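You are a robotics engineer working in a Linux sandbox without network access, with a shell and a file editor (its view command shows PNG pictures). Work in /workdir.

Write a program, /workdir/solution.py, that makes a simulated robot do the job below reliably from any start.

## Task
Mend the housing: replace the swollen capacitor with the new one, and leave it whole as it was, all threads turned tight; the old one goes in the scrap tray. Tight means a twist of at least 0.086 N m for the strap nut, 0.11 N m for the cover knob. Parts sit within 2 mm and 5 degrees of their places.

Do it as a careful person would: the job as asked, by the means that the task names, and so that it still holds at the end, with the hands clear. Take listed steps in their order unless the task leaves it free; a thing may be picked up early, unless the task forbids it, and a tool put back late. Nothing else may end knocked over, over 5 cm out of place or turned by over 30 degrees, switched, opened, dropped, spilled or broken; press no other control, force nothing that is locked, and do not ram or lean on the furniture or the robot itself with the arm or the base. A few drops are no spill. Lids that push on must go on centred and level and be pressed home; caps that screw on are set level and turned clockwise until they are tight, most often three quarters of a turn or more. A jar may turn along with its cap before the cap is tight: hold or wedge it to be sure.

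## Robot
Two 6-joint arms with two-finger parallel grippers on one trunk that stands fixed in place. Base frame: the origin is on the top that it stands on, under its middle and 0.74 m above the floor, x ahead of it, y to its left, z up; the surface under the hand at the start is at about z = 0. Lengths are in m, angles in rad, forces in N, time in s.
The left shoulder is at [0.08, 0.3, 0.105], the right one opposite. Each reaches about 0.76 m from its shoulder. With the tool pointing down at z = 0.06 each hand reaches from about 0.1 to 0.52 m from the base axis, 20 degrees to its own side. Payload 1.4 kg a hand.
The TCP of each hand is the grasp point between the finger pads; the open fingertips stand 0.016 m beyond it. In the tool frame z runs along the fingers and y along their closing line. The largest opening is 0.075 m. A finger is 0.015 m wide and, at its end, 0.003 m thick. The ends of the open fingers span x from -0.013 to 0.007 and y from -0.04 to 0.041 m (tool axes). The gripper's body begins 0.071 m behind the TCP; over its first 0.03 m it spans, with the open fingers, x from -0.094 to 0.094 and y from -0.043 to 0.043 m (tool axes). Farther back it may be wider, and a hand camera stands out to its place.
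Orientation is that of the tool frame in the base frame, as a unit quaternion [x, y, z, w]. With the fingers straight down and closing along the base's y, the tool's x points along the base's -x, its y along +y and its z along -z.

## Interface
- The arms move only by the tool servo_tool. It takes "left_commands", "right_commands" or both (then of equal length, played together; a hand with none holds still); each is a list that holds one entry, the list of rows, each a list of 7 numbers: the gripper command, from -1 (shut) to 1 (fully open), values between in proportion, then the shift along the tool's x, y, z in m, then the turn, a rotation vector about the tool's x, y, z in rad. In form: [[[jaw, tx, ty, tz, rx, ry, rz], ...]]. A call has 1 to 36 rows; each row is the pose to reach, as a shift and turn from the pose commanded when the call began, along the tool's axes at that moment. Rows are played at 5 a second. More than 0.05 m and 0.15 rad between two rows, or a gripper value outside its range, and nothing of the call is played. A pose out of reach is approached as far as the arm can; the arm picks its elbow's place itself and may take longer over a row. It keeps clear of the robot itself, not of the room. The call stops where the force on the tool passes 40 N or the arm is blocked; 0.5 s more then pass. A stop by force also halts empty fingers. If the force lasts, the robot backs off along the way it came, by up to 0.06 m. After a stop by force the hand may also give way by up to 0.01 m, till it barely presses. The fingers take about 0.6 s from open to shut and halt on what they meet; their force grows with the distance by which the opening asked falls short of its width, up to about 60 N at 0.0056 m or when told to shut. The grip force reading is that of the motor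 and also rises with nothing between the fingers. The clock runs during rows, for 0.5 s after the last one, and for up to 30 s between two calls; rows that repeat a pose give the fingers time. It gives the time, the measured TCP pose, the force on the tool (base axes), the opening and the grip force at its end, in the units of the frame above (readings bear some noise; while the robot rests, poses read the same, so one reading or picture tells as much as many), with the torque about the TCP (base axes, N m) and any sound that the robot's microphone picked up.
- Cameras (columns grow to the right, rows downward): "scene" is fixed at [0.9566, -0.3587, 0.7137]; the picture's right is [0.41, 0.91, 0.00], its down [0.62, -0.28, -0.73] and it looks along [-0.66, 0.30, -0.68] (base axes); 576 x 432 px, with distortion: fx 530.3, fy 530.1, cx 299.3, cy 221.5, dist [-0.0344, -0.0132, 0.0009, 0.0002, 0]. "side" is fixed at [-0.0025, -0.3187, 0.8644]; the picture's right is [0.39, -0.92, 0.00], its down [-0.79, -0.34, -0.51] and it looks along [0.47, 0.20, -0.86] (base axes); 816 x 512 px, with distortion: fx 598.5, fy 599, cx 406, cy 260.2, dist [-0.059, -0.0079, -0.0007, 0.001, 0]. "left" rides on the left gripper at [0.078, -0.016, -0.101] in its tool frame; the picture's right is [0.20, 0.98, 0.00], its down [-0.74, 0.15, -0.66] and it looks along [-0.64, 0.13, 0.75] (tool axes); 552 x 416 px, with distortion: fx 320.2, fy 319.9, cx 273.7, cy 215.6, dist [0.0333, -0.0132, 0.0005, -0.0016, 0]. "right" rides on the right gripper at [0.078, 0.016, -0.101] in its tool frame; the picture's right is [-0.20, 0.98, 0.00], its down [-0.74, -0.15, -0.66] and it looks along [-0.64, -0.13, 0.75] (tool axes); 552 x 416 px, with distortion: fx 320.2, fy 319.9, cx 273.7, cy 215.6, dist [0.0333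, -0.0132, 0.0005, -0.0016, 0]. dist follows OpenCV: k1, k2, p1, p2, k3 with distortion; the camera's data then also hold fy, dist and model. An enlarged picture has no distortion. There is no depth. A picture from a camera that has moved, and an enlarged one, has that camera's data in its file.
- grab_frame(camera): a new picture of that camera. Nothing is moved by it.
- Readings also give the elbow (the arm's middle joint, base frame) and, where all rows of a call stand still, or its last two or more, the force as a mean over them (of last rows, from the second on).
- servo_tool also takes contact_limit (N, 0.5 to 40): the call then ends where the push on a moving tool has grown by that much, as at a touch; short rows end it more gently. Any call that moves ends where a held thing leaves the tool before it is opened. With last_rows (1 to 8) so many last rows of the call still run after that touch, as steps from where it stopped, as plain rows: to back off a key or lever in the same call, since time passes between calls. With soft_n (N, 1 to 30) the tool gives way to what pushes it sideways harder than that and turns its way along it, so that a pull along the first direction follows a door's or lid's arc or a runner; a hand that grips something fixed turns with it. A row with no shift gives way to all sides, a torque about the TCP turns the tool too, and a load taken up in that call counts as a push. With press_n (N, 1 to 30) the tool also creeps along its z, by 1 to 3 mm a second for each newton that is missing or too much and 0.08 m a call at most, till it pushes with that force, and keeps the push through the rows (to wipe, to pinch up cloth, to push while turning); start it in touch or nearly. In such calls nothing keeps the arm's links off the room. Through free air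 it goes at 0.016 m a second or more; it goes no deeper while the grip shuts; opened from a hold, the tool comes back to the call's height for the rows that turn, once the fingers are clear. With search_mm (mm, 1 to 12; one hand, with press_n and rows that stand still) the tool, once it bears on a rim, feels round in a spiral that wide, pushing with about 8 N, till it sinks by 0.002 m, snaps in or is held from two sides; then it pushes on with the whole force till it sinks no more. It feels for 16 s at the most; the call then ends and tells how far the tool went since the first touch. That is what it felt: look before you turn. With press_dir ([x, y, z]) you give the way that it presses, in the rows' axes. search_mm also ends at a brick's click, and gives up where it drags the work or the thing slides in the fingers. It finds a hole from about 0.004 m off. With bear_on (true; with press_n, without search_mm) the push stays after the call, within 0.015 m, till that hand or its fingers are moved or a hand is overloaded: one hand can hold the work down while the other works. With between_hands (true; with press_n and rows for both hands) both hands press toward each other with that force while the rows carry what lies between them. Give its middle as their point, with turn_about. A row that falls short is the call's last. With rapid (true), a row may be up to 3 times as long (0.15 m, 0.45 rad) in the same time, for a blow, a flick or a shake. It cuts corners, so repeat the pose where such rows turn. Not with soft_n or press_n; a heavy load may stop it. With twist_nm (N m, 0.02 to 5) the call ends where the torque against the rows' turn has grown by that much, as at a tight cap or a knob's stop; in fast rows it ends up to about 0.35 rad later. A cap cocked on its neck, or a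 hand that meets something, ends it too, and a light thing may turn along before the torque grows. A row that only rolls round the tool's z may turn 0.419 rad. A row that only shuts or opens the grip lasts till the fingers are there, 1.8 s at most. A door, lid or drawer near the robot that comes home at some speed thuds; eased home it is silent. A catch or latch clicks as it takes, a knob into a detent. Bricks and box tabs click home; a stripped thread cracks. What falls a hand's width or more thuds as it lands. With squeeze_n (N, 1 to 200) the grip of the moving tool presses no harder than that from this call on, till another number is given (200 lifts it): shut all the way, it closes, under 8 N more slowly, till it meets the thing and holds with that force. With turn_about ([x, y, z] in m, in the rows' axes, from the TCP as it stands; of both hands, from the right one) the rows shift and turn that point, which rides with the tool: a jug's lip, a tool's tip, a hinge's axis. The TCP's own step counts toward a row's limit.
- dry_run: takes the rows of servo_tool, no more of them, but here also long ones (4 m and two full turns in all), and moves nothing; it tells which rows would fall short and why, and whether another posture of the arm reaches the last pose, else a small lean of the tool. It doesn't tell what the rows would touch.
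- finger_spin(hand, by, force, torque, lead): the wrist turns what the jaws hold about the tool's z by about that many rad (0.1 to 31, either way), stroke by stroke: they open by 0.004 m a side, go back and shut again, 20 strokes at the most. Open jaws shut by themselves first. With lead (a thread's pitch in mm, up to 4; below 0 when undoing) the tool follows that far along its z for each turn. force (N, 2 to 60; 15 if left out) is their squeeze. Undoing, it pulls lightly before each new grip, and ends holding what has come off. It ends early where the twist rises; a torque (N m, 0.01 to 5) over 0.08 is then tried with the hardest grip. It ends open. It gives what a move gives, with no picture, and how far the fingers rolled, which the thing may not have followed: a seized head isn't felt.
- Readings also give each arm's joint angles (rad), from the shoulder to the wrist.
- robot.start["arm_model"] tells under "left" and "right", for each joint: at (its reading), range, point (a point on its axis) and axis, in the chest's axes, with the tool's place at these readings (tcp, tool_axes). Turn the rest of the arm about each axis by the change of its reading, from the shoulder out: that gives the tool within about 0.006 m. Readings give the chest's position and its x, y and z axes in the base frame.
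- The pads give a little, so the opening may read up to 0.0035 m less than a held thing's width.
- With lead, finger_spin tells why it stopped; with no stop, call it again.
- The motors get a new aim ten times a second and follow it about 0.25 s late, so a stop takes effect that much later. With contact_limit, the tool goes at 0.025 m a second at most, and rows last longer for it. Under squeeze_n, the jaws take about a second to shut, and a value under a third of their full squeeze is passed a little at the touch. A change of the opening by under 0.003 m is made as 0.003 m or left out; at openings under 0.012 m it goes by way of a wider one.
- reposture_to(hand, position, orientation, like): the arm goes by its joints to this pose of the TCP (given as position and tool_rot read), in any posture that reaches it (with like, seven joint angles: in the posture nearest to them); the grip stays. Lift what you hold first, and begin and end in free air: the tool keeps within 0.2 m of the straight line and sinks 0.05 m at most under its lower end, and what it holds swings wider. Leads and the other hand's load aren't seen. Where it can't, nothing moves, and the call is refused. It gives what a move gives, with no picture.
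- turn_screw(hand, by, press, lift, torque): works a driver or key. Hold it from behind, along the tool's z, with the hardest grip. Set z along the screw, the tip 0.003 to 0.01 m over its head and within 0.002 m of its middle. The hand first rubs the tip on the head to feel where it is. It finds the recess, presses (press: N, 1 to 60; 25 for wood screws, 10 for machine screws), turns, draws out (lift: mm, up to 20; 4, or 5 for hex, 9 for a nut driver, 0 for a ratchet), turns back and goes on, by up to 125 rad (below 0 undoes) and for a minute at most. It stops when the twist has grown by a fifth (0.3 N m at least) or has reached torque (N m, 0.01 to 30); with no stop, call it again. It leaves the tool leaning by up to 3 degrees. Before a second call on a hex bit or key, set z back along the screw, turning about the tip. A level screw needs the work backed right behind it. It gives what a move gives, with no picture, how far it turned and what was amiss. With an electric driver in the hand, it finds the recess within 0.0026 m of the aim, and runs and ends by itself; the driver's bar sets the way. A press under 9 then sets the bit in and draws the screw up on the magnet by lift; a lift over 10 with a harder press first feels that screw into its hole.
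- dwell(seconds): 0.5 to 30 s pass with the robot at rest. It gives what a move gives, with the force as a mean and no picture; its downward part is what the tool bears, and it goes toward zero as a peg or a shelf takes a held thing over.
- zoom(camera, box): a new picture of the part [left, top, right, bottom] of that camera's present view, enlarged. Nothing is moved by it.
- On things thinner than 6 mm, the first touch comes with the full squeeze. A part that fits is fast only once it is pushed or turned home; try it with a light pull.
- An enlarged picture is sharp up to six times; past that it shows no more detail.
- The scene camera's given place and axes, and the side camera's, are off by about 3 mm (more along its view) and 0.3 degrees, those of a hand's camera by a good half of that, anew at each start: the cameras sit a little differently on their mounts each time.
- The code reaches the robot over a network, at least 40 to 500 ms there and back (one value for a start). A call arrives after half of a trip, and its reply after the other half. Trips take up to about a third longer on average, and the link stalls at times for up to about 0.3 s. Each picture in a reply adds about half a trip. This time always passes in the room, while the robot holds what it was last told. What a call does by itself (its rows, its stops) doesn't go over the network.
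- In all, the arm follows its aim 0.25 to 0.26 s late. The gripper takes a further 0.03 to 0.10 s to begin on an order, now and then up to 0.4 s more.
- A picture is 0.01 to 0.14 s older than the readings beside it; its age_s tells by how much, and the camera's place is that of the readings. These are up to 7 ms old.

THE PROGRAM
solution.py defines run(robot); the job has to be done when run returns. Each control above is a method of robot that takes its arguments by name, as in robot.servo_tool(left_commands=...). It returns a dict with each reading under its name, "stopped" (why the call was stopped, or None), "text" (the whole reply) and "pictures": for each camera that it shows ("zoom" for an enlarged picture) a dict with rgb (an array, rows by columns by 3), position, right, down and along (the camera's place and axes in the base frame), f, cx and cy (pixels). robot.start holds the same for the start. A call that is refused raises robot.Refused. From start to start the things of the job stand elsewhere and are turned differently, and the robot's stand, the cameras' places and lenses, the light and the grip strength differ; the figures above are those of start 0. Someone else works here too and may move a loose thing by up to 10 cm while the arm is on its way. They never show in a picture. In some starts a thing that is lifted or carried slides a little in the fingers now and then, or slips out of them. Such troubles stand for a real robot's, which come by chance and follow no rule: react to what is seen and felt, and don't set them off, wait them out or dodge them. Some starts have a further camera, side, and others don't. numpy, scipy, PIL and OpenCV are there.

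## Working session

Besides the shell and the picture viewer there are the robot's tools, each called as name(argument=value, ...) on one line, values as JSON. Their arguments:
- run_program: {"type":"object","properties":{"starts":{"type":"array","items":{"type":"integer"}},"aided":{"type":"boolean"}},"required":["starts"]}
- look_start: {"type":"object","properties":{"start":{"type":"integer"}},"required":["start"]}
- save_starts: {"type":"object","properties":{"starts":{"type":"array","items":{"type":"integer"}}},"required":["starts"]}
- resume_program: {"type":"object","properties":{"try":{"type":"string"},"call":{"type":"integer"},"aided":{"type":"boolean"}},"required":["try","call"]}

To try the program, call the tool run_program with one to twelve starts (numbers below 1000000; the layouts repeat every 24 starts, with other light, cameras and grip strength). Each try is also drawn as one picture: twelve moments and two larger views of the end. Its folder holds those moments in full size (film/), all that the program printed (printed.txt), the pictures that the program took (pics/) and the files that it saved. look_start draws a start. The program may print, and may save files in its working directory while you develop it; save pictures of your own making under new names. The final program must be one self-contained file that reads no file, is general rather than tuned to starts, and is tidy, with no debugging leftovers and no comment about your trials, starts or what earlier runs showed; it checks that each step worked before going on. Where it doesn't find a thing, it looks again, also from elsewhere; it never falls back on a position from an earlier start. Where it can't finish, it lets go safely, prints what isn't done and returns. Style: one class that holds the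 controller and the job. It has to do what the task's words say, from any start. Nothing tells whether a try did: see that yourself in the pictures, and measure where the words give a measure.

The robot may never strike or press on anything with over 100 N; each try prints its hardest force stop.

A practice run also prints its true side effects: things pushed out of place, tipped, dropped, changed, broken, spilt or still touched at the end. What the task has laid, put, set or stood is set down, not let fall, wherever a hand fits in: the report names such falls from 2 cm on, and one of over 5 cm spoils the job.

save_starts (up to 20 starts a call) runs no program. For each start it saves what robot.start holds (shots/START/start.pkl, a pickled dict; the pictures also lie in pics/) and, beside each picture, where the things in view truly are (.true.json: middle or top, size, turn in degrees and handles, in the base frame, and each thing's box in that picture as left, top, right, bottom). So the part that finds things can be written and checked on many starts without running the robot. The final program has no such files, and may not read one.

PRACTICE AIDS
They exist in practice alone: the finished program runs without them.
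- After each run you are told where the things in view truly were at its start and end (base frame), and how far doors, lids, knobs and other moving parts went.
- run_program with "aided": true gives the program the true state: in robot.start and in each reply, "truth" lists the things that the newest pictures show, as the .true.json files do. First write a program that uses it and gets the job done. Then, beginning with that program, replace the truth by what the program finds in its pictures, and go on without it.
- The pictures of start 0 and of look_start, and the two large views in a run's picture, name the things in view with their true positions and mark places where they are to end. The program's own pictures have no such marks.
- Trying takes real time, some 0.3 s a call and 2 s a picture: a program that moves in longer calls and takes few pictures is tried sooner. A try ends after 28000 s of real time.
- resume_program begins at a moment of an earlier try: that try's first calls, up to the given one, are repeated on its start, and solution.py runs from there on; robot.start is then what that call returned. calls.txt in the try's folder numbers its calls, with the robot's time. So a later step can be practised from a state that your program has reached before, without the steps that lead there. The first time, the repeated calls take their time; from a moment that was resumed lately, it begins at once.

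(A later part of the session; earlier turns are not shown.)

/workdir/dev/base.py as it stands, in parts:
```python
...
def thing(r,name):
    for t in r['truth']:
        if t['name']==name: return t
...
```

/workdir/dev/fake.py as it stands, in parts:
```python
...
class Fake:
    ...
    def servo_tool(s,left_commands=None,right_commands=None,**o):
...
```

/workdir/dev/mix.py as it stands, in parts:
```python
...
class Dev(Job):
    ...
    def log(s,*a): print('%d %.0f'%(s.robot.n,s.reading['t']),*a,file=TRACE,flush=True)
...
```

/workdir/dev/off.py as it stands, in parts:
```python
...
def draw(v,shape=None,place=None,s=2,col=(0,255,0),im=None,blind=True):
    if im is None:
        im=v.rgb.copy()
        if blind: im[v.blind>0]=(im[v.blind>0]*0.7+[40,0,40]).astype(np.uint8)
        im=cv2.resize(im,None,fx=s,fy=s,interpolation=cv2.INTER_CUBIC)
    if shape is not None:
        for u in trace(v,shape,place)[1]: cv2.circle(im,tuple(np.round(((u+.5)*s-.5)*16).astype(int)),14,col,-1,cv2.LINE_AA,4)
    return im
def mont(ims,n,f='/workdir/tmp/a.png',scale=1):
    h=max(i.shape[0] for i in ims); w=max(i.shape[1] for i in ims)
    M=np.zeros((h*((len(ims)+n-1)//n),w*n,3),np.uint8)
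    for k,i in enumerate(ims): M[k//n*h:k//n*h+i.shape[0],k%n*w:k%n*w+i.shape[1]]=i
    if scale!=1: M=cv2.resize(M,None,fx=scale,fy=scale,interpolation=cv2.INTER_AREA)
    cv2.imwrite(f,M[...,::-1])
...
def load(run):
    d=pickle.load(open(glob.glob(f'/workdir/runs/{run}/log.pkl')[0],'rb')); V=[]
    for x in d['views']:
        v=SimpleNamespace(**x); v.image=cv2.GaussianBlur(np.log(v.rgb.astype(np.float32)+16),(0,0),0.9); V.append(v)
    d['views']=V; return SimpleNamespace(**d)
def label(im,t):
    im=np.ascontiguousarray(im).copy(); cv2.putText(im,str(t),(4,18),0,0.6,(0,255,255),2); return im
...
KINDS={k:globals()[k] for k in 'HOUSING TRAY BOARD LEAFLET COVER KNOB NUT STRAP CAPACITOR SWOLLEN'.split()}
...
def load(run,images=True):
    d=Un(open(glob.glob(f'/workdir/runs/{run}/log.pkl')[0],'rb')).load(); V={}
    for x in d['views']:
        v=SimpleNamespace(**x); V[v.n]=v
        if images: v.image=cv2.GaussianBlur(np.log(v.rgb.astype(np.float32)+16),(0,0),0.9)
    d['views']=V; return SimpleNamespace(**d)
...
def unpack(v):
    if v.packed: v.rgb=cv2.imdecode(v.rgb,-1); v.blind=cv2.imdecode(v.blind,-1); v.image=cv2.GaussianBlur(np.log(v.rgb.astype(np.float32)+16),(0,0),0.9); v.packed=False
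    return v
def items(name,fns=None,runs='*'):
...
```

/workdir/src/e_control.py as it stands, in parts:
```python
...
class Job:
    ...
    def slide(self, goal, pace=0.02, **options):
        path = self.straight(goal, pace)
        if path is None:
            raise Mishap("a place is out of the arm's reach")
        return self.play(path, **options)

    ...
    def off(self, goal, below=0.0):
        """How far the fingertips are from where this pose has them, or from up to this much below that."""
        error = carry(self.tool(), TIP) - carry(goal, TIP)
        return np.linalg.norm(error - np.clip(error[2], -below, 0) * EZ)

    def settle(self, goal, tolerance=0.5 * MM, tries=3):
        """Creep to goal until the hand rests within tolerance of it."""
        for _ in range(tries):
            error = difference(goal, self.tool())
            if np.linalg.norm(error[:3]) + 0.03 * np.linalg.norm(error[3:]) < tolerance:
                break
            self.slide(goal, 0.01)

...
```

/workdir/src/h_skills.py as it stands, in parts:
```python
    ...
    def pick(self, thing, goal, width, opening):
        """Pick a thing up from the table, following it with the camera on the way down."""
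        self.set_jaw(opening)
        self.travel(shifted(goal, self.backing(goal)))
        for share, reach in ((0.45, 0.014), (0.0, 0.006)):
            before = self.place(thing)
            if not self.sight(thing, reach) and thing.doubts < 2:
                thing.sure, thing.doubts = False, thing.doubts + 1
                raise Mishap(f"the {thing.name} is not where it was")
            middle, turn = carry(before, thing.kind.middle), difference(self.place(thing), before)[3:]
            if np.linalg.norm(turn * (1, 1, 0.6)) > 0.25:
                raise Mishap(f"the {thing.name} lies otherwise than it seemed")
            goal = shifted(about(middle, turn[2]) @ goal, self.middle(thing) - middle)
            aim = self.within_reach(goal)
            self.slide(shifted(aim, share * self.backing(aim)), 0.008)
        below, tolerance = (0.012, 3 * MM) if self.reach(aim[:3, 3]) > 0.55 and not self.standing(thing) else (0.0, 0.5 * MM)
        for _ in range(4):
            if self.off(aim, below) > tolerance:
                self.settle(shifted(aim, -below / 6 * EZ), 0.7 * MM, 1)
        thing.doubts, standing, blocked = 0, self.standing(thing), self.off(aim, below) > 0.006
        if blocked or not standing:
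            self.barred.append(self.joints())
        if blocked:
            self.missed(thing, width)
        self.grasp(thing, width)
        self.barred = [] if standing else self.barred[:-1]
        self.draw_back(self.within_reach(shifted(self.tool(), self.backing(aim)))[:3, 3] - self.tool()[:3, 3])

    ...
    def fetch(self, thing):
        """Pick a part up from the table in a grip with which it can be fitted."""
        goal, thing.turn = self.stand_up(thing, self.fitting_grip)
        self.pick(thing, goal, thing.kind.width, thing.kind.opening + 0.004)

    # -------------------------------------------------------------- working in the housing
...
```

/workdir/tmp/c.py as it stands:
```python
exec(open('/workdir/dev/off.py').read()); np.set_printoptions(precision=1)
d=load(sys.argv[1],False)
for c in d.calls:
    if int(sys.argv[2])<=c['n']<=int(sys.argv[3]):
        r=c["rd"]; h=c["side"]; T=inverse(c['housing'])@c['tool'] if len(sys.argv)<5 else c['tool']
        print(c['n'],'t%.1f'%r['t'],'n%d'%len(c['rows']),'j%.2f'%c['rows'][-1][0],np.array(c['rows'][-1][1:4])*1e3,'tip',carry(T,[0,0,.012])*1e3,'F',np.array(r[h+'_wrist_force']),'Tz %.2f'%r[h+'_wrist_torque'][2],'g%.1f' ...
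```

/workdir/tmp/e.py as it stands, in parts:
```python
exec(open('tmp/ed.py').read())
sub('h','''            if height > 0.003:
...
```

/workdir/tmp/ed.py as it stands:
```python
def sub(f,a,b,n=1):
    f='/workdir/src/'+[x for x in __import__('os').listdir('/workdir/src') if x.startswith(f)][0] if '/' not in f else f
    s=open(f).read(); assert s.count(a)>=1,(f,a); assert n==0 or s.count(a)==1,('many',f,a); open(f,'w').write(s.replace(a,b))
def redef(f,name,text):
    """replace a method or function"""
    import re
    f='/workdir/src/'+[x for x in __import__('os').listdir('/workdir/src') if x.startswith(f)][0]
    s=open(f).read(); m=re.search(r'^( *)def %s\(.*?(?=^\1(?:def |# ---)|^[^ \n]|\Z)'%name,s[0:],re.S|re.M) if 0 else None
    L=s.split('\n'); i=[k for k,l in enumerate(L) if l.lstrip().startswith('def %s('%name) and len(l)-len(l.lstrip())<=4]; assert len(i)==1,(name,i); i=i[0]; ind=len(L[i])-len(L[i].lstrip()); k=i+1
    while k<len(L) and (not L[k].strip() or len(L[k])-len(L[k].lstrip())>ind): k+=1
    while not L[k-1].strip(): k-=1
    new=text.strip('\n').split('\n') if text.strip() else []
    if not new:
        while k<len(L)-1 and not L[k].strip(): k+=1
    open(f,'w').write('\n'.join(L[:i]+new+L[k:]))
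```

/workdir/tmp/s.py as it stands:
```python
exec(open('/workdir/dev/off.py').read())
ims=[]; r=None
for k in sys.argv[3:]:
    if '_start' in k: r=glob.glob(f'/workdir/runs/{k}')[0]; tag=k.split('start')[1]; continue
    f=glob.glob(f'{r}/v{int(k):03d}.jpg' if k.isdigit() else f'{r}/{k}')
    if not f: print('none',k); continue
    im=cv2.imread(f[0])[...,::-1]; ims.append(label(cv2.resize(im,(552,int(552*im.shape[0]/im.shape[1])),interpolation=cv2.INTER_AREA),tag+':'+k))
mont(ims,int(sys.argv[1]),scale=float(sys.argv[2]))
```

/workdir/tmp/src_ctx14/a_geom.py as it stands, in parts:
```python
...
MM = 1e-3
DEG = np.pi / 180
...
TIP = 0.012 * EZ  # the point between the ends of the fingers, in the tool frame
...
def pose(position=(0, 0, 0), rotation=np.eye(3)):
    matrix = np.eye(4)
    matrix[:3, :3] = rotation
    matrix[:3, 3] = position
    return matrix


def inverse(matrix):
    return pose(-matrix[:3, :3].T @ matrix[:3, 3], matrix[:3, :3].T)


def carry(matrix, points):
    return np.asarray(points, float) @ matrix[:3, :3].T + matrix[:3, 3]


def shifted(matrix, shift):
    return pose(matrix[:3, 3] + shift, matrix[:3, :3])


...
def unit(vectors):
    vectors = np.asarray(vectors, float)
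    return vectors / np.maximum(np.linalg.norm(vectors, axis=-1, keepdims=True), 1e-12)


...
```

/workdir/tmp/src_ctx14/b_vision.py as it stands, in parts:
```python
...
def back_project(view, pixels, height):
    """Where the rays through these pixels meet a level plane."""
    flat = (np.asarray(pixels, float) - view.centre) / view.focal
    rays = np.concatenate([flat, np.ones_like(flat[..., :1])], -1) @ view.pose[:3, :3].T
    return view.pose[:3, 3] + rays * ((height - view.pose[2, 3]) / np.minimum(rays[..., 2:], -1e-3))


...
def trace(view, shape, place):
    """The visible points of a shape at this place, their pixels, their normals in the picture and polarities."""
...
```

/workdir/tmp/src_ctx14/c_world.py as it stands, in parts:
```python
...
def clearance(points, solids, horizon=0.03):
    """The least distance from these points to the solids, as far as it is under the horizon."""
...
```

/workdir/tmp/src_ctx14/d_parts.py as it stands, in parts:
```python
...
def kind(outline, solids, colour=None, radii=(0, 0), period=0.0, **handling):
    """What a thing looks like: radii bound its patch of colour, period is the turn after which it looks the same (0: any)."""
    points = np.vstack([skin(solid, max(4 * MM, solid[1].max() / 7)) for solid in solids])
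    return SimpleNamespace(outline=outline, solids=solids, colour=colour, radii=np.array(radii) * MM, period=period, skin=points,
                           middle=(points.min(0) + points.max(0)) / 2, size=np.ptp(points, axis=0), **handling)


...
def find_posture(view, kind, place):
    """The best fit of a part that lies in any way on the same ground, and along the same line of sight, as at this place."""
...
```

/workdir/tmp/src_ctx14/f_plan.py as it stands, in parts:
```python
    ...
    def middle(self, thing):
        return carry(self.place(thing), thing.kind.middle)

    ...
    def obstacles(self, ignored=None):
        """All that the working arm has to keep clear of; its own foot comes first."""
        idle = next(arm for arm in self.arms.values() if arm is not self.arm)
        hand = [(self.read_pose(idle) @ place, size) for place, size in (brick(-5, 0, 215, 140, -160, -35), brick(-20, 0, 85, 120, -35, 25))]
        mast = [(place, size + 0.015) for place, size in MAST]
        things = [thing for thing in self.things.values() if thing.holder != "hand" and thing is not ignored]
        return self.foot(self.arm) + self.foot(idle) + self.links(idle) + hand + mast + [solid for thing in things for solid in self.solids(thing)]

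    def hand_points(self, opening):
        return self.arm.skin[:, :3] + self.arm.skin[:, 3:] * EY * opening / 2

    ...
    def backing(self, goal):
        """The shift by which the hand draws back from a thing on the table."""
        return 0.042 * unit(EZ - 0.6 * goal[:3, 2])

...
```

```bash
cd /workdir && grep -n "TIP\b" src/a_geom.py; grep -n -A6 "def tip_at" src/a_geom.py; grep -n -B8 -A6 'held thing left' runs/058_start140/trace.txt | cut -c1-190; grep -n -B8 -A3 'MISS' runs/058_start161/trace.txt | cut -c1-190 | head -40
```

```text
15:TIP = 0.012 * EZ  # the point between the ends of the fingers, in the tool frame
102:    return tool_down(point, yaw, lean) @ pose(-TIP)
100:def tip_at(point, yaw, lean=0.0):
101-    """The tool pose that has this point between the ends of the fingers."""
102-    return tool_down(point, yaw, lean) @ pose(-TIP)
103-
104-
105-def facing(tool):
106-    """The yaw of a tool pose."""
185-333 609   spot  tray d[-13.9  -7.7   0. ] r[0.  0.  0.1] err[ -6. -11.   0.]
186-336 615   sight_held  old capacitor d[-0.4 -0.1 -0.5] r[-0.  -1.6 -0. ] sup 1.00 n69 v52
187-338 618   press 4 -> 4.3 off [ 1.8 -6.2] F [ 0.8 -4.   4.6] <genexpr>
188-338 618  release old capacitor table [ 235.2 -253.5   11.2] tilt 29
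189-342 623 == STEP 11 fit the new capacitor real 453
190-346 629   sight  new capacitor d[-2.4  0.3  0.8] r[ 0.   0.  -0.4] sup 0.97 n102 v53 err[ 3. -1. -1.]
191-348 630   sight  new capacitor d[ 0.1 -1.2 -0.7] r[ 0.   0.  -0.2] sup 1.00 n94 v54 err[ 3. -2. -2.]
192-353 635  grasp new capacitor lean 6 r 212 elbow 2.31 tip [ 0.7  0.5 30.9] [-100.     0.1   -0.2]
193:354 638    call stopped in row 1 (left hand): the held thing left the tool; the comman F [-1.4  2.1  2.3]
194:354 638 !! Mishap a move was cut short: stopped in row 1 (left hand): the held thing left the tool; the comm @ put_on>fetch>pick>grasp>grasp>set_jaw>play>play>command>command
195-358 642   sight False new capacitor d[0. 0. 0.] r[0. 0. 0.] sup 0.60 n102 v55 err[-1.  8. -4.] tilt 0/40
196-358 642 !! Mishap the new capacitor is not where it was @ put_on>fetch>pick
197-360 645   check_seat  new capacitor d[0. 0. 0.] r[0. 0. 0.] err[-1.  8. -4.] tilt 0/40
198-364 649   make_out  new capacitor d[ 19.  -31.7   3. ] r[-56.8 -34.3  -5.5] sup 0.45 n121 v58 err[ 10.  -8. -12.] tilt 66/40
199-364 649   spot  new capacitor d[ 19.  -31.7   3. ] r[-56.8 -34.3  -5.5] err[ 10.  -8. -12.] tilt 66/40
200-367 655   sight  new capacitor d[-4.5  1.2 10.5] r[3.6 4.2 0.5] sup 0.76 n102 v59 err[ 6. -8. -0.] tilt 61/40
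163-283 600   spot  tray d[-3.1  0.8  0. ] r[ 0.   0.  -0.1] err[-3.  4.  0.]
164-285 602   sight_held  old capacitor d[0.6 0.1 0.1] r[-0.  -1.   0.2] sup 1.00 n73 v44
165-287 605   press 4 -> 1.5 off [-0.5 -1.4] F [0.  0.7 8.3] <genexpr>
166-287 605  release old capacitor table [ 140.7 -109.3    5.6] tilt 0
167-290 609 == STEP 11 fit the new capacitor real 432
168-293 614   sight  new capacitor d[ 1.5 -1.6 -0.9] r[ 0.  0. -0.] sup 1.00 n102 v45 err[ 1. -0.  0.]
169-295 616   sight  new capacitor d[ 0.   0.6 -0.3] r[ 0.   0.  -0.1] sup 1.00 n102 v46 err[1. 0. 0.]
170-300 622  grasp new capacitor lean 0 r 248 elbow 2.30 tip [-1.3  0.8 32.6] [100.    0.1  -0.6]
171:302 630    MISS gap 0.3/37.5
172-305 634 !! Mishap the fingers missed the new capacitor @ put_on>fetch>pick>grasp>grasp>missed>missed
173-307 637   check_seat  new capacitor d[0. 0. 0.] r[0. 0. 0.] err[-6. -1. -2.] tilt 0/40
174-311 641   make_out  new capacitor d[ -0.5 -13.3  19.6] r[-108.7  -92.   -95.7] sup 0.52 n120 v49 err[ 5. -1. -8.] tilt 112/40
--
200-364 715   check_seat  new capacitor d[0. 0. 0.] r[0. 0. 0.] err[-0.  1. 14.] tilt 0/40
201-368 720   make_out  new capacitor d[-17.   -4.8   0.1] r[-13.3  75.6 -38.8] sup 0.41 n123 v79 err[ 0. -7.  0.] tilt 75/40
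202-368 720   spot  new capacitor d[-17.   -4.8   0.1] r[-13.3  75.6 -38.8] err[ 0. -7.  0.] tilt 75/40
203-371 728   sight  new capacitor d[  7.6  16.2 -18.8] r[-40.4 -64.6 -32.7] sup 0.69 n75 v80 err[-10.  13.  -5.] tilt 0/40
204-371 728 !! Mishap the new capacitor lies otherwise than it seemed @ put_on>fetch>stand_up>pick
205-375 734   sight False new capacitor d[0. 0. 0.] r[0. 0. 0.] sup 0.54 n116 v81 err[-10.  13.  -5.] tilt 0/40
206-377 737   sight False new capacitor d[0. 0. 0.] r[0. 0. 0.] sup 0.54 n130 v82 err[-11.  14.  -5.] tilt 0/40
207-382 744  grasp new capacitor lean 6 r 240 elbow 2.18 tip [ 1.8  1.1 30.4] [100.    0.2   0.7]
208:383 746    MISS gap 0.0/37.5
209-385 749 !! Mishap the fingers missed the new capacitor @ put_on>fetch>pick>grasp>grasp>missed>missed
210-387 752   check_seat  new capacitor d[0. 0. 0.] r[0. 0. 0.] err[-14.  -1.   6.] tilt 0/90
211-390 754   make_out  new capacitor d[ 4.2 17.7 10. ] r[ 96.5 -13.1  68.6] sup 0.95 n119 v84 err[ 1.  2. -2.] tilt 90/90
```

```bash
cd /workdir && sed -n '/STEP 4/,/STEP 5/p' runs/057_start140/trace.txt | cut -c1-150 | grep -E 'grasp|release|!!|STEP'
```

```text
17 36 == STEP 4 stand the new capacitor ready real 55
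28 52  grasp new capacitor lean 10 r 275 elbow 2.12 tip [-0.4  0.4 24.1] [100.    0.2   0. ]
35 74  release new capacitor table [192.1 190.   10.8] tilt 89
56 96 !! Mishap the fingers missed the new capacitor @ prepare>stand_up>pick>missed>missed
73 116  grasp new capacitor lean 0 r 159 elbow 2.44 tip [-0.3 -0.4 24.7] [100.   -0.8  -0.1]
80 126  release new capacitor table [191.7 190.1  10.7] tilt 90
102 150 !! Mishap the fingers missed the new capacitor @ prepare>stand_up>pick>missed>missed
116 168  grasp new capacitor lean 1 r 157 elbow 2.44 tip [ 0.4  0.3 24.3] [100.   -1.1   0.3]
123 178  release new capacitor table [189.9 191.7  10.7] tilt 90
145 203 !! Mishap the fingers missed the new capacitor @ prepare>stand_up>pick>missed>missed
160 221  grasp new capacitor lean 0 r 155 elbow 2.45 tip [-0.3  0.  24.4] [100.   -0.5  -0. ]
167 231  release new capacitor table [191.3 190.1  10.7] tilt 90
189 257 !! Mishap the fingers missed the new capacitor @ prepare>stand_up>pick>missed>missed
206 277  grasp new capacitor lean 1 r 157 elbow 2.44 tip [ 0.2  0.4 24.2] [100.   -1.1  -0. ]
213 287  release new capacitor table [192.4 190.6  10.6] tilt 90
234 310 !! Mishap the fingers missed the new capacitor @ prepare>stand_up>pick>missed>missed
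251 330  grasp new capacitor lean 1 r 154 elbow 2.45 tip [ 1.2  0.9 25.4] [99.9 -4.3  0. ]
258 340  release new capacitor table [194.  189.   10.7] tilt 90
277 360  grasp new capacitor lean 53 r 154 elbow 2.67 tip [ 1.1 -4.5 18.3] [100.   -0.6  -1. ]
285 372  release new capacitor table [223.5 162.6   3.1] tilt 0
289 376 == STEP 5 take the knob off real 294
```

```bash
cd /workdir && python3 tmp/c.py 058_start161 291 305 w | cut -c1-170; python3 tmp/c.py 058_start140 344 356 w| cut -c1-170; python3 tmp/s.py 3 0.8 058_start161 45 46 49 058_start140 53 54 55
```

```text
291 t610.9 n1 j0.24 [0. 0. 0.] tip [ 140.4 -109.7   80.5] F [-0.2  0.4 -0.5] Tz -0.04 g46.1 L [ 0.9 -5.7 -6.4  3.2  2.   4. ] 
292 t614.4 n13 j0.24 [ 106.6 -225.3  -10.6] tip [ 302.1 -290.4   73. ] F [0.3 0.8 0.2] Tz -0.07 g46.1 L [-3.5 -6.5  3.4  4.8 -2.  -4. ] 
294 t616.4 n3 j0.24 [ 4.8 -1.  26.1] tip [ 305.4 -295.6   47.9] F [-0.5  1.   1.5] Tz 0.00 g46.1 L [ 3.5  2.2  1.1  1.9 -0.5  4. ] 
296 t618.3 n3 j0.24 [-2.2 -0.2 19.1] tip [ 306.6 -294.6   30.1] F [-0.6  0.8  2.4] Tz -0.01 g46.1 L [ 3.5 -1.7  9.  -1.9  1.7  4. ] 
297 t619.3 n1 j0.24 [-2.4  0.5 -2.4] tip [ 305.8 -292.5   30.8] F [ 1.4 -0.1  0.4] Tz -0.02 g46.1 L [ 0.9 -6.5  9.   2.6 -0.2  4. ] 
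298 t620.3 n1 j0.24 [ 0.9  0.1 -0.8] tip [ 304.1 -292.2   30.1] F [ 1.9 -0.6  0.5] Tz 0.02 g46.1 L [-3.5 -6.5  3.4  2.7 -0.5  0.7] 
299 t621.3 n1 j0.24 [ 2.5 -3.4 -3.8] tip [ 305.3 -292.4   31.4] F [ 2.   0.2 -0.3] Tz -0.02 g46.1 L [-1.2 -4.5 -7.5  3.8  1.3  3.6] 
300 t622.3 n1 j0.24 [ 1.1 -0.7  0.1] tip [ 307.4 -292.6   33.3] F [2.8 0.2 0.7] Tz 0.04 g46.1 L [-0.4  1.3 -4.6  1.6  2.   4. ] 
302 t629.6 n1 j-1.00 [0. 0. 0.] tip [ 317.2 -298.    51.1] F [-3.3 -0.2 10.8] Tz 0.00 g0.3 L [ 3.   6.5  9.  -5.5 -2.  -3.1] s
304 t632.2 n1 j0.19 [0. 0. 0.] tip [ 309.3 -294.3   37.2] F [-1.3 -0.9  0.8] Tz 0.03 g44.6 L [ 1.8 -6.5 -9.   5.5  2.  -1.1] 
305 t634.1 n5 j0.19 [ -0.1  -1.7 -42. ] tip [ 307.1 -294.4   73.4] F [-0.5  0.1 -1.4] Tz -0.01 g44.6 L [ 1.6 -6.5 -9.   5.5  2.  -0.5] 
344 t625.6 n1 j0.24 [0. 0. 0.] tip [ 227.5 -234.4   78.7] F [ 0.4 -0.5 -1.5] Tz -0.01 g46.2 L [-2.5 -6.4 -1.1  3.5 -2.  -0.6] 
345 t628.7 n12 j0.24 [ 327.6  120.6 -185.3] tip [227.4 166.   73.1] F [ 0.2 -1.7  0.6] Tz 0.06 g46.2 L [ 3.2 -6.5  9.  -4.2 -0.3  4. ] 
347 t630.4 n4 j0.24 [ 0.1 -1.  25.7] tip [222.  168.5  46.8] F [ 2.9 -0.8  0.5] Tz -0.02 g46.2 L [ 1.6  6.5 -6.2 -0.5  1.9  3.8] 
349 t631.9 n3 j0.24 [-0.3  1.5 21. ] tip [223.3 166.3  29.2] F [ 1.8 -0.7  2.8] Tz 0.03 g46.2 L [ 3.5  6.5  3.6 -5.5 -1.   4. ] 
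350 t632.8 n1 j0.24 [-1.2  4.1 -2.2] tip [222.9 165.2  29.2] F [-1.8  1.9  2.2] Tz -0.01 g46.2 L [ 3.4  2.3 -1.8 -5.5 -2.   2.8] 
351 t633.6 n1 j0.24 [-0.3  0.1 -0.3] tip [222.3 164.6  29.4] F [0.9 1.  2.5] Tz -0.01 g46.2 L [-1.  -6.4  4.1 -5.5 -2.  -4. ] 
352 t634.5 n1 j0.24 [ 1.  -0.3  0.7] tip [222.4 164.6  29.3] F [0.6 0.6 2.5] Tz 0.01 g46.2 L [-3.5 -4.9  5.3 -5.5 -2.  -1.2] 
353 t635.3 n1 j0.24 [ 0.6  1.2 -0.3] tip [222.5 164.5  29.2] F [0.3 1.2 2.9] Tz -0.01 g46.2 L [-3.5 -1.2  1.  -5.5 -2.   1.6] 
354 t638.4 n1 j-1.00 [0. 0. 0.] tip [232.6 163.5  51.4] F [-1.4  2.1  2.3] Tz -0.01 g0.0 L [0. 0. 0. 0. 0. 0.] s
355 t639.7 n3 j-1.00 [ -0.9   1.3 -27.5] tip [233.5 162.1  73.4] F [ 0.1  0.2 -0.2] Tz 0.01 g0.0 L [-0.7 -6.5 -9.   5.5  2.   4. ] 
356 t640.9 n1 j0.24 [0. 0. 0.] tip [234.3 161.9  74. ] F [ 0.4  0.1 -0.5] Tz 0.00 g46.8 L [ 2.3 -6.3 -6.6  5.5  2.   4. ] 
```

View /workdir/tmp/a.png

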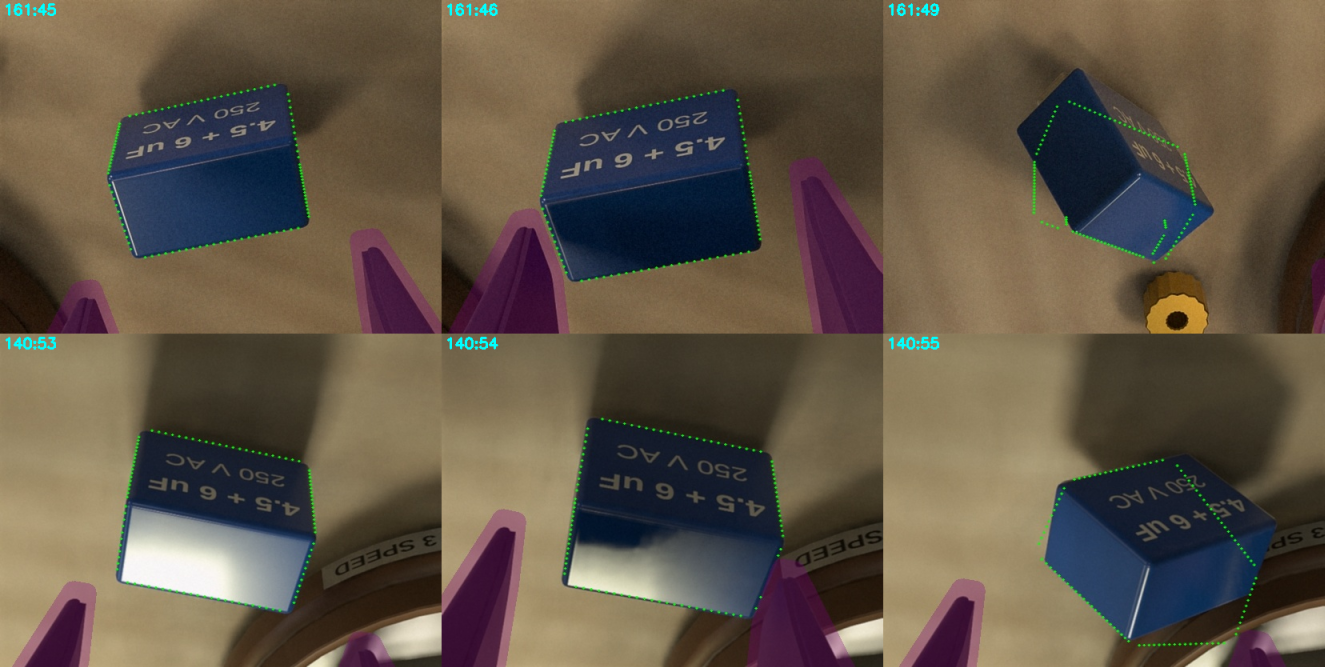

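```bash
cd /workdir && python3 - <<'E'
import glob,re
n=0
for f in sorted(glob.glob('runs/0[3-5]*_start*/trace.txt')):
    L=open(f).read().split('\n')
    for i,l in enumerate(L):
        m=re.search(r'grasp new capacitor lean (\d+) r (\d+).*tip \[(.*?)\] \[(.*?)\]',l)
        if m:
            tip=[float(x) for x in m.group(3).split()]
            if tip[2]>27.5 and int(m.group(1))<30:
                n+=1
                if 'gap 3' not in L[i+1] or 'MISS' in L[i+1]: print(f[5:17],l[:110],'|',L[i+1][:70])
print(n)
E
python3 - <<'E'
exec(open('/workdir/dev/off.py').read())
import re
# hand rise during the shut, for fetch grasps of the new capacitor
for f in sorted(glob.glob('/workdir/runs/05[78]_start*/trace.txt')):
    run=f.split('/')[-2]; d=None
    for l in open(f):
        m=re.match(r'(\d+) \d+ +grasp new capacitor lean (\d+) r (\d+).*tip \[(.*?)\] \[(.*?)\]',l)
        if m and float(m.group(4).split()[2])>27.5 and int(m.group(2))<30:
            d=d or load(run,False); k=int(m.group(1)); i=[j for j,c in enumerate(d.calls) if c['n']<=k][-1]
            a,b=d.calls[i],d.calls[i+1]; T=inverse(a['tool'])
            print(run,m.group(2),m.group(3),m.group(4),'moved',carry(T@b['tool'],TIP)*1e3-TIP*1e3,'F',np.array(b['rd'][b['side']+'_wrist_force']))
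E
```

```text
058_start140 353 635  grasp new capacitor lean 6 r 212 elbow 2.31 tip [ 0.7  0.5 30.9] [-100.     0.1   -0.2] | 354 638    call stopped in row 1 (left hand): the held thing left the 
058_start161 300 622  grasp new capacitor lean 0 r 248 elbow 2.30 tip [-1.3  0.8 32.6] [100.    0.1  -0.6] | 302 630    MISS gap 0.3/37.5
058_start161 382 744  grasp new capacitor lean 6 r 240 elbow 2.18 tip [ 1.8  1.1 30.4] [100.    0.2   0.7] | 383 746    MISS gap 0.0/37.5
28
057_start139 6 249 -0.3  0.1 31.1 moved [0.44 0.29 0.34] F [-0.7 -1.  -0.4]
057_start140 6 211 -0.   0.3 31.4 moved [ 0.2   0.58 -0.41] F [-0.1 -0.8 -0.2]
057_start141 6 358 -0.4 -0.  31.9 moved [-0.23 -0.22 -0.49] F [-0.1  0.8  0.5]
057_start142 5 238 -0.   0.1 30.8 moved [ 0.27 -0.16  0.07] F [-1.1 -0.1 -0.2]
057_start143 6 362  1.  -0.6 29.4 moved [-0.56  0.02  0.55] F [ 0.3 -0.5 -0.2]
057_start144 6 366  0.6 -0.3 31.1 moved [ 0.13 -0.23  0.49] F [0.2 0.3 0.3]
057_start145 6 252 -1.   0.4 31.4 moved [ 0.52 -0.14  0.85] F [ 2.4 -1.6  2.4]
057_start146 6 359  1.6  0.7 28.6 moved [-0.18 -0.68 -0.14] F [-1.4 -0.6  0.5]
057_start147 6 254 -0.1 -0.2 30.4 moved [-0.18 -0.2  -0.18] F [-1.4  0.5  0. ]
057_start148 6 242  0.2 -0.2 31.4 moved [0.   0.52 1.15] F [-0.9  0.2  0.7]
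057_start149 6 242 -0.6  0.2 31.  moved [0.29 0.29 0.04] F [-1.2 -0.2  0.1]
057_start150 6 361  0.9  0.2 31.9 moved [0.02 0.21 0.09] F [-0.6  0.5  1.3]
058_start140 6 212  0.7  0.5 30.9 moved [  5.35   6.69 -22.85] F [-1.4  2.1  2.3]
058_start140 6 215  0.  -0.6 31.2 moved [0.29 0.23 0.18] F [-1.6  0.8  0.4]
058_start143 6 351  0.   0.1 31.1 moved [ 0.08 -0.72 -0.2 ] F [-1.4  0.4  0. ]
058_start151 6 242 -0.3 -0.2 30.7 moved [ 0.06  0.12 -0.01] F [-0.4  0.1  0. ]
058_start152 6 315  0.4  0.8 31.9 moved [ 1.07 -0.35 -1.74] F [-0.3  0.5  0.6]
058_start153 6 358  0.9 -0.6 31.  moved [-0.16  0.81 -0.2 ] F [-1.5  0.3  0.4]
058_start154 6 243 -1.9  0.9 31.7 moved [ 0.39 -0.04  0.45] F [0.  0.2 1.3]
058_start157 6 190  0.6 -0.3 29.7 moved [ 0.34 -0.38 -0.12] F [-2.6  0.4 -0.3]
058_start158 6 310 -0.9  0.5 31.  moved [ 0.58  0.4  -0.24] F [-0.3  0.3 -0.9]
058_start159 6 352  0.2  0.3 30.7 moved [0.39 1.18 0.71] F [-1.2 -0.3  0.8]
058_start160 6 176  0.2 -0.1 30.6 moved [-0.   -0.08  0.11] F [0.3 1.  1.2]
058_start160 6 331  0.3 -0.3 31.  moved [-0.14  0.01 -0.39] F [0.3 0.3 0.8]
058_start161 0 248 -1.3  0.8 32.6 moved [  9.95  -5.24 -17.8 ] F [-3.3 -0.2 10.8]
058_start161 6 240  1.8  1.1 30.4 moved [0.87 0.36 0.99] F [ 0.1 -0.5  0.1]
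058_start161 6 240  0.4  0.1 31.2 moved [ 0.72 -0.73  0.47] F [ 0.2 -0.7 -0.3]
058_start162 6 256  0.1 -0.9 29.4 moved [-0.12 -0.11  0.2 ] F [0.9 0.9 0.9]
```

```bash
cd /workdir && ls runs/058_start161 | grep -v '^v[0-9]\|\.ck' | head; sed -n 300,305p runs/058_start161/calls.txt | cut -c1-400; sed -n 353,356p runs/058_start140/calls.txt | cut -c1-400; python3 - <<'E'
exec(open('/workdir/dev/off.py').read())
for r,k in(('058_start161',302),('058_start140',354)):
    d=load(r,False)
    for c in d.calls:
        if c['n']==k: print(c['rd']['text'][:900]); print(c['o'])
E
ls runs | cut -c1-3 | uniq | tr '\n' ' '
```

```text
calls.txt
film
film.png
log.pkl
pics
printed.txt
solution.py
trace.txt
300 622.3 s servo_tool
301 628.3 s servo_tool
302 629.6 s dwell
303 630.9 s servo_tool
304 632.2 s dwell
305 634.1 s servo_tool
353 635.3 s servo_tool
354 638.4 s servo_tool
355 639.7 s servo_tool
356 640.9 s servo_tool
t: 629.6
left_position: [0.3059, 0.2971, 0.1241]
left_tool_rot: [-0.002, 1.0, -0.002, -0.002]
left_wrist_force: [0.6, 0.6, -0.1]
left_mean force: [0.12, 0.05, -0.11]
left_wrist_torque: [-0.02, 0.02, 0.01]
left_finger_gap: 0.075
left_grip_force: 0.1
left_joint angles: [0.007, 0.07, 0.0, 1.758, 1.318, 1.567, 0.01]
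left_elbow: [0.0978, 0.3001, 0.3679]
right_position: [0.3143, -0.2988, 0.0629]
right_tool_rot: [0.875, -0.483, 0.039, -0.022]
right_wrist_force: [-3.3, -0.2, 10.8]
right_mean force: [-3.33, 0.23, 11.4]
right_wrist_torque: [0.05, 0.1, 0.0]
right_finger_gap: 0.0003
right_grip_force: 4.0
right_joint angles: [0.175, -0.195, 0.0, 2.262, 0.986, 1.585, -1.958]
right_elbow: [0.0291, -0.3049, 0.364]
chest position: [-0.0001, -0.0001, 0.105]
chest axes: [[1.0, 0.0, 0.0001], [0.0, 1.0, -0.0001], [-0.0001, 0.0001, 1.0]]
{'squeeze_n': 40}
t: 638.4
left_position: [0.233, 0.1777, 0.0608]
left_tool_rot: [0.944, 0.329, -0.032, 0.004]
left_wrist_force: [-1.4, 2.1, 2.3]
left_mean force: [-1.43, 1.09, 12.58]
left_wrist_torque: [0.0, 0.02, -0.01]
left_finger_gap: 0.0
left_grip_force: 10.2
left_joint angles: [0.775, -0.215, 0.0, 2.264, 1.115, 1.511, -1.696]
left_elbow: [0.034, 0.325, 0.3631]
right_position: [0.0518, -0.5494, 0.3244]
right_tool_rot: [0.671, 0.652, -0.254, 0.244]
right_wrist_force: [-0.2, 0.1, 0.1]
right_mean force: [0.07, 0.01, -0.02]
right_wrist_torque: [0.0, -0.02, -0.01]
right_finger_gap: 0.075
right_grip_force: 0.0
right_joint angles: [-1.6, -0.293, 0.0, 1.332, 1.384, 1.576, 0.0]
right_elbow: [0.062, -0.2441, 0.3579]
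left joints allow a turn about the tool's z of: [0.175, -4.014]
chest position: [-0.0, 0.0002, 0.1052]
chest axes: [[1.0, 0.0, 0.0], [0.0, 1.0, 0.0], [0.0, 0.0, 1.0]]
stopped in row 1 (left hand): 
{'squeeze_n': 40}
003 004 005 006 007 008 009 010 011 012 013 014 015 016 017 018 019 020 021 022 023 024 025 026 029 030 031 032 033 034 035 036 037 038 040 041 042 043 044 046 047 048 049 050 051 052 053 054 055 056 057 058 
```

```bash
cd /workdir && cat > solution.py <<'E'
import numpy as np, cv2
def run(robot):
    h='left'
    def show(r,tag):
        print(tag,r['t'],r[h+'_position'],r[h+'_finger_gap'],r[h+'_grip_force'],r[h+'_wrist_force'],r['stopped'])
    def pic(n):
        p=robot.zoom(camera=h,box=[190,150,400,310])['pictures']['zoom']['rgb']; cv2.imwrite(n+'.png',p[...,::-1])
    show(robot.start,'start')
    r=robot.servo_tool(left_commands=[[[-1,0,0,0,0,0,0]]],squeeze_n=40); show(r,'shut'); pic('p1')
E
```

```text
(no output)
```

resume_program(try="058_start140", call=353, aided=true)

```text
start 140: the program ran to its end; ended at 639 s after 2 calls; force stops 0; side effects: sw new is still touched; picture: runs/059_start140/film.png
truly, at the start (base frame, m): brown switch housing middle [0.217, 0.06, 0.049], turned 150.0 degrees; housing cover middle [0.217, 0.06, 0.052], turned 150.0 degrees; new capacitor middle [-0.133, 0.098, 0.021], turned -120.0 degrees; cover knob middle [0.217, 0.06, 0.097], turned 150.0 degrees; scrap top [0.237, -0.227, 0.004], turned 152.0 degrees; scrap tray middle [0.237, -0.227, 0.015], turned 152.0 degrees
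truly, at the end (base frame, m): brown switch housing middle [0.217, 0.061, 0.049], turned 150.0 degrees; capacitor strap middle [0.129, -0.028, 0.007], turned -166.0 degrees; housing cover middle [0.346, -0.01, 0.036], turned 157.0 degrees; new capacitor middle [0.225, 0.159, 0.022], turned -57.0 degrees; strap nut middle [0.294, 0.117, 0.006], turned -44.0 degrees; strap nut middle [0.193, -0.031, 0.006], turned 47.0 degrees; cover knob middle [0.209, -0.066, 0.009], turned 169.0 degrees; swollen capacitor middle [0.236, -0.232, 0.014], turned -161.0 degrees; scrap top [0.237, -0.227, 0.004], turned 152.0 degrees; spares board middle [-0.106, 0.134, 0.01], turned 120.0 degrees; scrap tray middle [0.237, -0.227, 0.015], turned 152.0 degrees
start 635.3 [0.223, 0.1786, 0.0395] 0.0462 0.7 [1.0, 0.3, 2.2] None
shut 638.4 [0.233, 0.1775, 0.061] 0.0 10.5 [-2.0, 1.4, 1.4] stopped in row 1 (left hand): the held thing left the tool; the commanded pose is now the measured one
```

```bash
cd /workdir && cat > solution.py <<'E'
import numpy as np, cv2
def run(robot):
    h='left'; ims=[]
    def show(r,tag):
        t=[x for x in r.get('truth') or [] if x['name']=='new capacitor']
        print(tag,r['t'],r[h+'_position'],r[h+'_finger_gap'],r[h+'_grip_force'],r[h+'_wrist_force'],r['stopped'],[(x['centre'],x.get('tilt')) for x in t])
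    def pic():
        r=robot.zoom(camera=h,box=[130,110,460,360]); ims.append(r['pictures']['zoom']['rgb']); show(r,'  pic')
    show(robot.start,'start'); pic()
    for g in (42,38.5,35,30,0):
        r=robot.servo_tool(left_commands=[[[g/37.5-1,0,0,0,0,0,0]]],squeeze_n=40); pic()
    cv2.imwrite('m.png',np.vstack([np.hstack(ims[:3]),np.hstack(ims[3:])])[...,::-1])
E
```

```text
(no output)
```

resume_program(try="058_start140", call=353, aided=true)

```text
start 140: the program crashed; ended at 636 s after 1 calls; force stops 0; side effects: sw new is still touched; picture: runs/060_start140/film.png
truly, at the start (base frame, m): brown switch housing middle [0.217, 0.06, 0.049], turned 150.0 degrees; housing cover middle [0.217, 0.06, 0.052], turned 150.0 degrees; new capacitor middle [-0.133, 0.098, 0.021], turned -120.0 degrees; cover knob middle [0.217, 0.06, 0.097], turned 150.0 degrees; scrap top [0.237, -0.227, 0.004], turned 152.0 degrees; scrap tray middle [0.237, -0.227, 0.015], turned 152.0 degrees
truly, at the end (base frame, m): brown switch housing middle [0.217, 0.061, 0.049], turned 150.0 degrees; capacitor strap middle [0.129, -0.028, 0.007], turned -166.0 degrees; housing cover middle [0.346, -0.01, 0.036], turned 157.0 degrees; new capacitor middle [0.216, 0.168, 0.021], turned -50.0 degrees; strap nut middle [0.294, 0.117, 0.006], turned -44.0 degrees; strap nut middle [0.193, -0.031, 0.006], turned 47.0 degrees; cover knob middle [0.209, -0.066, 0.009], turned 169.0 degrees; swollen capacitor middle [0.236, -0.232, 0.014], turned -161.0 degrees; scrap top [0.237, -0.227, 0.004], turned 152.0 degrees; spares board middle [-0.106, 0.134, 0.01], turned 120.0 degrees; scrap tray middle [0.237, -0.227, 0.015], turned 152.0 degrees
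start 635.3 [0.223, 0.1786, 0.0395] 0.0462 0.7 [1.0, 0.3, 2.2] None [([0.216, 0.168, 0.021], 39)]
Traceback (most recent call last):
  File "solution.py", line 9, in run
    show(robot.start,'start'); pic()
                               ~~~^^
  File "solution.py", line 8, in pic
    r=robot.zoom(camera=h,box=[130,110,460,360]); ims.append(r['pictures']['zoom']['rgb']); show(r,'  pic')
                                                                                            ~~~~^^^^^^^^^^^
  File "solution.py", line 6, in show
    print(tag,r['t'],r[h+'_position'],r[h+'_finger_gap'],r[h+'_grip_force'],r[h+'_wrist_force'],r['stopped'],[(x['centre'],x.get('tilt')) for x in t])
              ~^^^^^
KeyError: 't'
```

```bash
cd /workdir && python3 - <<'E'
exec(open('tmp/ed.py').read())
sub('h','''        for share, reach in ((0.45, 0.014), (0.0, 0.006)):
''','''        for move, reach in ((self.slide, 0.014), (self.settle, 0.006)):
''')
E
python3 - <<'E'
exec(open('/workdir/tmp/ed.py').read())
sub('h','''        for move, reach in ((self.slide, 0.014), (self.settle, 0.006)):
''','''        for reach in (0.014, 0.006):
''')
sub('h','''            self.slide(shifted(aim, share * self.backing(aim)), 0.008)
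        below''','''            self.settle(shifted(aim, 0.45 * self.backing(aim)), MM, 1 if reach > 0.01 else 2)
        self.slide(aim, 0.008)
        below''')
sub('h','''        self.pick(thing, goal, thing.kind.width, thing.kind.opening + 0.004)
''','''        room = clearance(carry(goal, self.hand_points(thing.kind.opening)), self.obstacles(thing))
        self.pick(thing, goal, thing.kind.width, thing.kind.opening + np.clip(room, 0.004, 0.012))
''')
E
cat > tmp/mo.py <<'E'
"""collect make_out views"""
exec(open('/workdir/dev/off.py').read())
out=[]
for f in sorted(glob.glob('/workdir/runs/0[45]*_start*/log.pkl')):
    run=f.split('/')[-2]
    try: d=load(run,False)
    except Exception as e: continue
    for s in d.sights:
        if s.fn=='make_out':
            v=d.views[s.v]; key={'old':'swollen'}.get(s.name.split()[0],s.name.split()[0])
            c=[x for n,x in v.truth.items() if 'centre' in x and key in n and not(s.name=='cover' and 'knob' in n)]
            if not c: continue
            eye=v.pose[:3,3]; ray=v.pose[:3,:3]@np.r_[(v.size/2-v.centre)/v.focal,1]; ray=unit(ray)
            def miss(x): w=np.array(x['centre'])-eye; return np.linalg.norm(w-ray*(w@ray))
            x=min(c,key=miss)
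            out.append(dict(run=run,name=s.name,kind=[k for k,q in KINDS.items() if q is s.kind][0],view=vars(v),truth=x,miss=miss(x),after=s.after,prior=s.prior))
pickle.dump(out,open('/workdir/tmp/mo.pkl','wb'))
import collections
print(collections.Counter((o['kind'],o['miss']<0.025) for o in out))
print(out[0]['truth'])
E
python3 tmp/mo.py; nproc
```

```text
Counter({('CAPACITOR', np.True_): 246, ('SWOLLEN', np.False_): 34, ('NUT', np.True_): 26, ('KNOB', np.True_): 22, ('NUT', np.False_): 14, ('KNOB', np.False_): 14, ('STRAP', np.True_): 10, ('SWOLLEN', np.True_): 9, ('COVER', np.False_): 5, ('COVER', np.True_): 5, ('STRAP', np.False_): 1, ('CAPACITOR', np.False_): 1})
{'name': 'new capacitor', 'centre': [0.653, 0.001, 0.015], 'size': [0.038, 0.02, 0.037], 'yaw': 68.0, 'tilt': 90, 'foot_top_z': [0.0, 0.03]}
2
```

```bash
cd /workdir && cat > tmp/mo2.py <<'E'
exec(open('/workdir/dev/off.py').read())
import os
for a in sys.argv[2:]: exec(open(a).read())
from multiprocessing import Pool
O=[o for o in pickle.load(open('/workdir/tmp/mo.pkl','rb')) if o['miss']<0.025 and o['kind'] in sys.argv[1].split(',')]
seen={}; 
for o in O: seen.setdefault((o['run'][4:],o['name'],tuple(o['truth']['centre']),tuple(np.round(o['view']['pose'][:3,3],2))),o)
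O=list(seen.values())
def one(k):
    o=O[k]; v=unpack(SimpleNamespace(**o['view'])); kind=KINDS[o['kind']]; rng=np.random.default_rng(k)
    g=o['truth']['foot_top_z'][0]; g=0.011 if 0.008<g<0.025 else 0.0 if g<0.008 else g
    m=back_project(v,v.size/2,g+kind.middle[2])+np.r_[rng.uniform(-.005,.005,2),0]
    t=time.process_time(); f=find_posture(v,kind,pose(m-kind.middle)); t=time.process_time()-t
    return k,f.place,f.support,f.count,t
if __name__=='__main__':
    R=Pool(2).map(one,range(len(O))); ims=[]; bad=0
    for k,P,sup,n,t in R:
        o=O[k]; tilt=np.arccos(np.clip(P[2,2],-1,1))/DEG; tt=o['truth']['tilt']; wrong=min(abs(tilt-tt),abs(180-tilt-tt) if o['kind'] in('NUT','KNOB') else 999)>14
        bad+=wrong
        if wrong or sup<0.8:
            print(k,o['run'],o['kind'],'v',o['view']['n'],'sup %.2f n%d tilt %.0f/%.0f'%(sup,n,tilt,tt),'WRONG' if wrong else '')
            if len(ims)<20: v=unpack(SimpleNamespace(**o['view'])); ims.append(label(cv2.resize(draw(v,KINDS[o['kind']].outline,P,1),(400,300),interpolation=cv2.INTER_AREA),'%d %.2f %.0f/%.0f'%(k,sup,tilt,tt)))
    print(len(R),'wrong',bad,'cpu %.1f'%np.mean([r[4] for r in R]))
    if ims: mont(ims,4)
E
time python3 tmp/mo2.py CAPACITOR,SWOLLEN
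```

```text
2 040_start109 CAPACITOR v 8 sup 0.68 n102 tilt 5/90 WRONG
3 040_start109 CAPACITOR v 41 sup 0.78 n102 tilt 6/90 WRONG
33 042_start16 SWOLLEN v 43 sup 0.87 n138 tilt 72/90 WRONG
37 042_start4 CAPACITOR v 49 sup 0.73 n102 tilt 10/15 
46 046_start129 CAPACITOR v 51 sup 0.61 n102 tilt 7/40 WRONG
49 047_start1 SWOLLEN v 65 sup 0.62 n92 tilt 7/90 WRONG
50 047_start1 SWOLLEN v 72 sup 0.64 n102 tilt 4/90 WRONG
51 047_start1 SWOLLEN v 102 sup 0.56 n90 tilt 2/90 WRONG
61 048_start3 CAPACITOR v 7 sup 0.76 n138 tilt 84/90 
62 048_start3 CAPACITOR v 16 sup 0.78 n131 tilt 86/90 
71 049_start102 CAPACITOR v 22 sup 0.80 n102 tilt 88/180 WRONG
72 049_start102 CAPACITOR v 25 sup 0.81 n102 tilt 64/180 WRONG
76 049_start102 CAPACITOR v 38 sup 0.81 n102 tilt 67/180 WRONG
109 053_start30 CAPACITOR v 12 sup 0.64 n115 tilt 85/90 
136 055_start6 CAPACITOR v 24 sup 0.79 n133 tilt 93/90 
143 056_start20 CAPACITOR v 12 sup 0.60 n126 tilt 92/180 WRONG
177 058_start140 CAPACITOR v 58 sup 0.80 n102 tilt 66/40 WRONG
186 058_start157 CAPACITOR v 7 sup 0.73 n102 tilt 5/90 WRONG
187 058_start157 CAPACITOR v 12 sup 0.73 n128 tilt 86/90 
188 058_start157 CAPACITOR v 44 sup 0.76 n129 tilt 86/90 
194 058_start161 CAPACITOR v 49 sup 0.58 n102 tilt 15/40 WRONG
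195 058_start161 CAPACITOR v 52 sup 0.58 n118 tilt 81/40 WRONG
196 058_start161 CAPACITOR v 54 sup 0.62 n118 tilt 82/40 WRONG
197 058_start161 CAPACITOR v 59 sup 0.53 n102 tilt 7/40 WRONG
198 058_start161 CAPACITOR v 61 sup 0.58 n102 tilt 4/40 WRONG
199 058_start161 CAPACITOR v 70 sup 0.56 n115 tilt 120/40 WRONG
202 wrong 19 cpu 1.0
real	1m42.073s
user	3m16.852s
sys	0m0.529s
```

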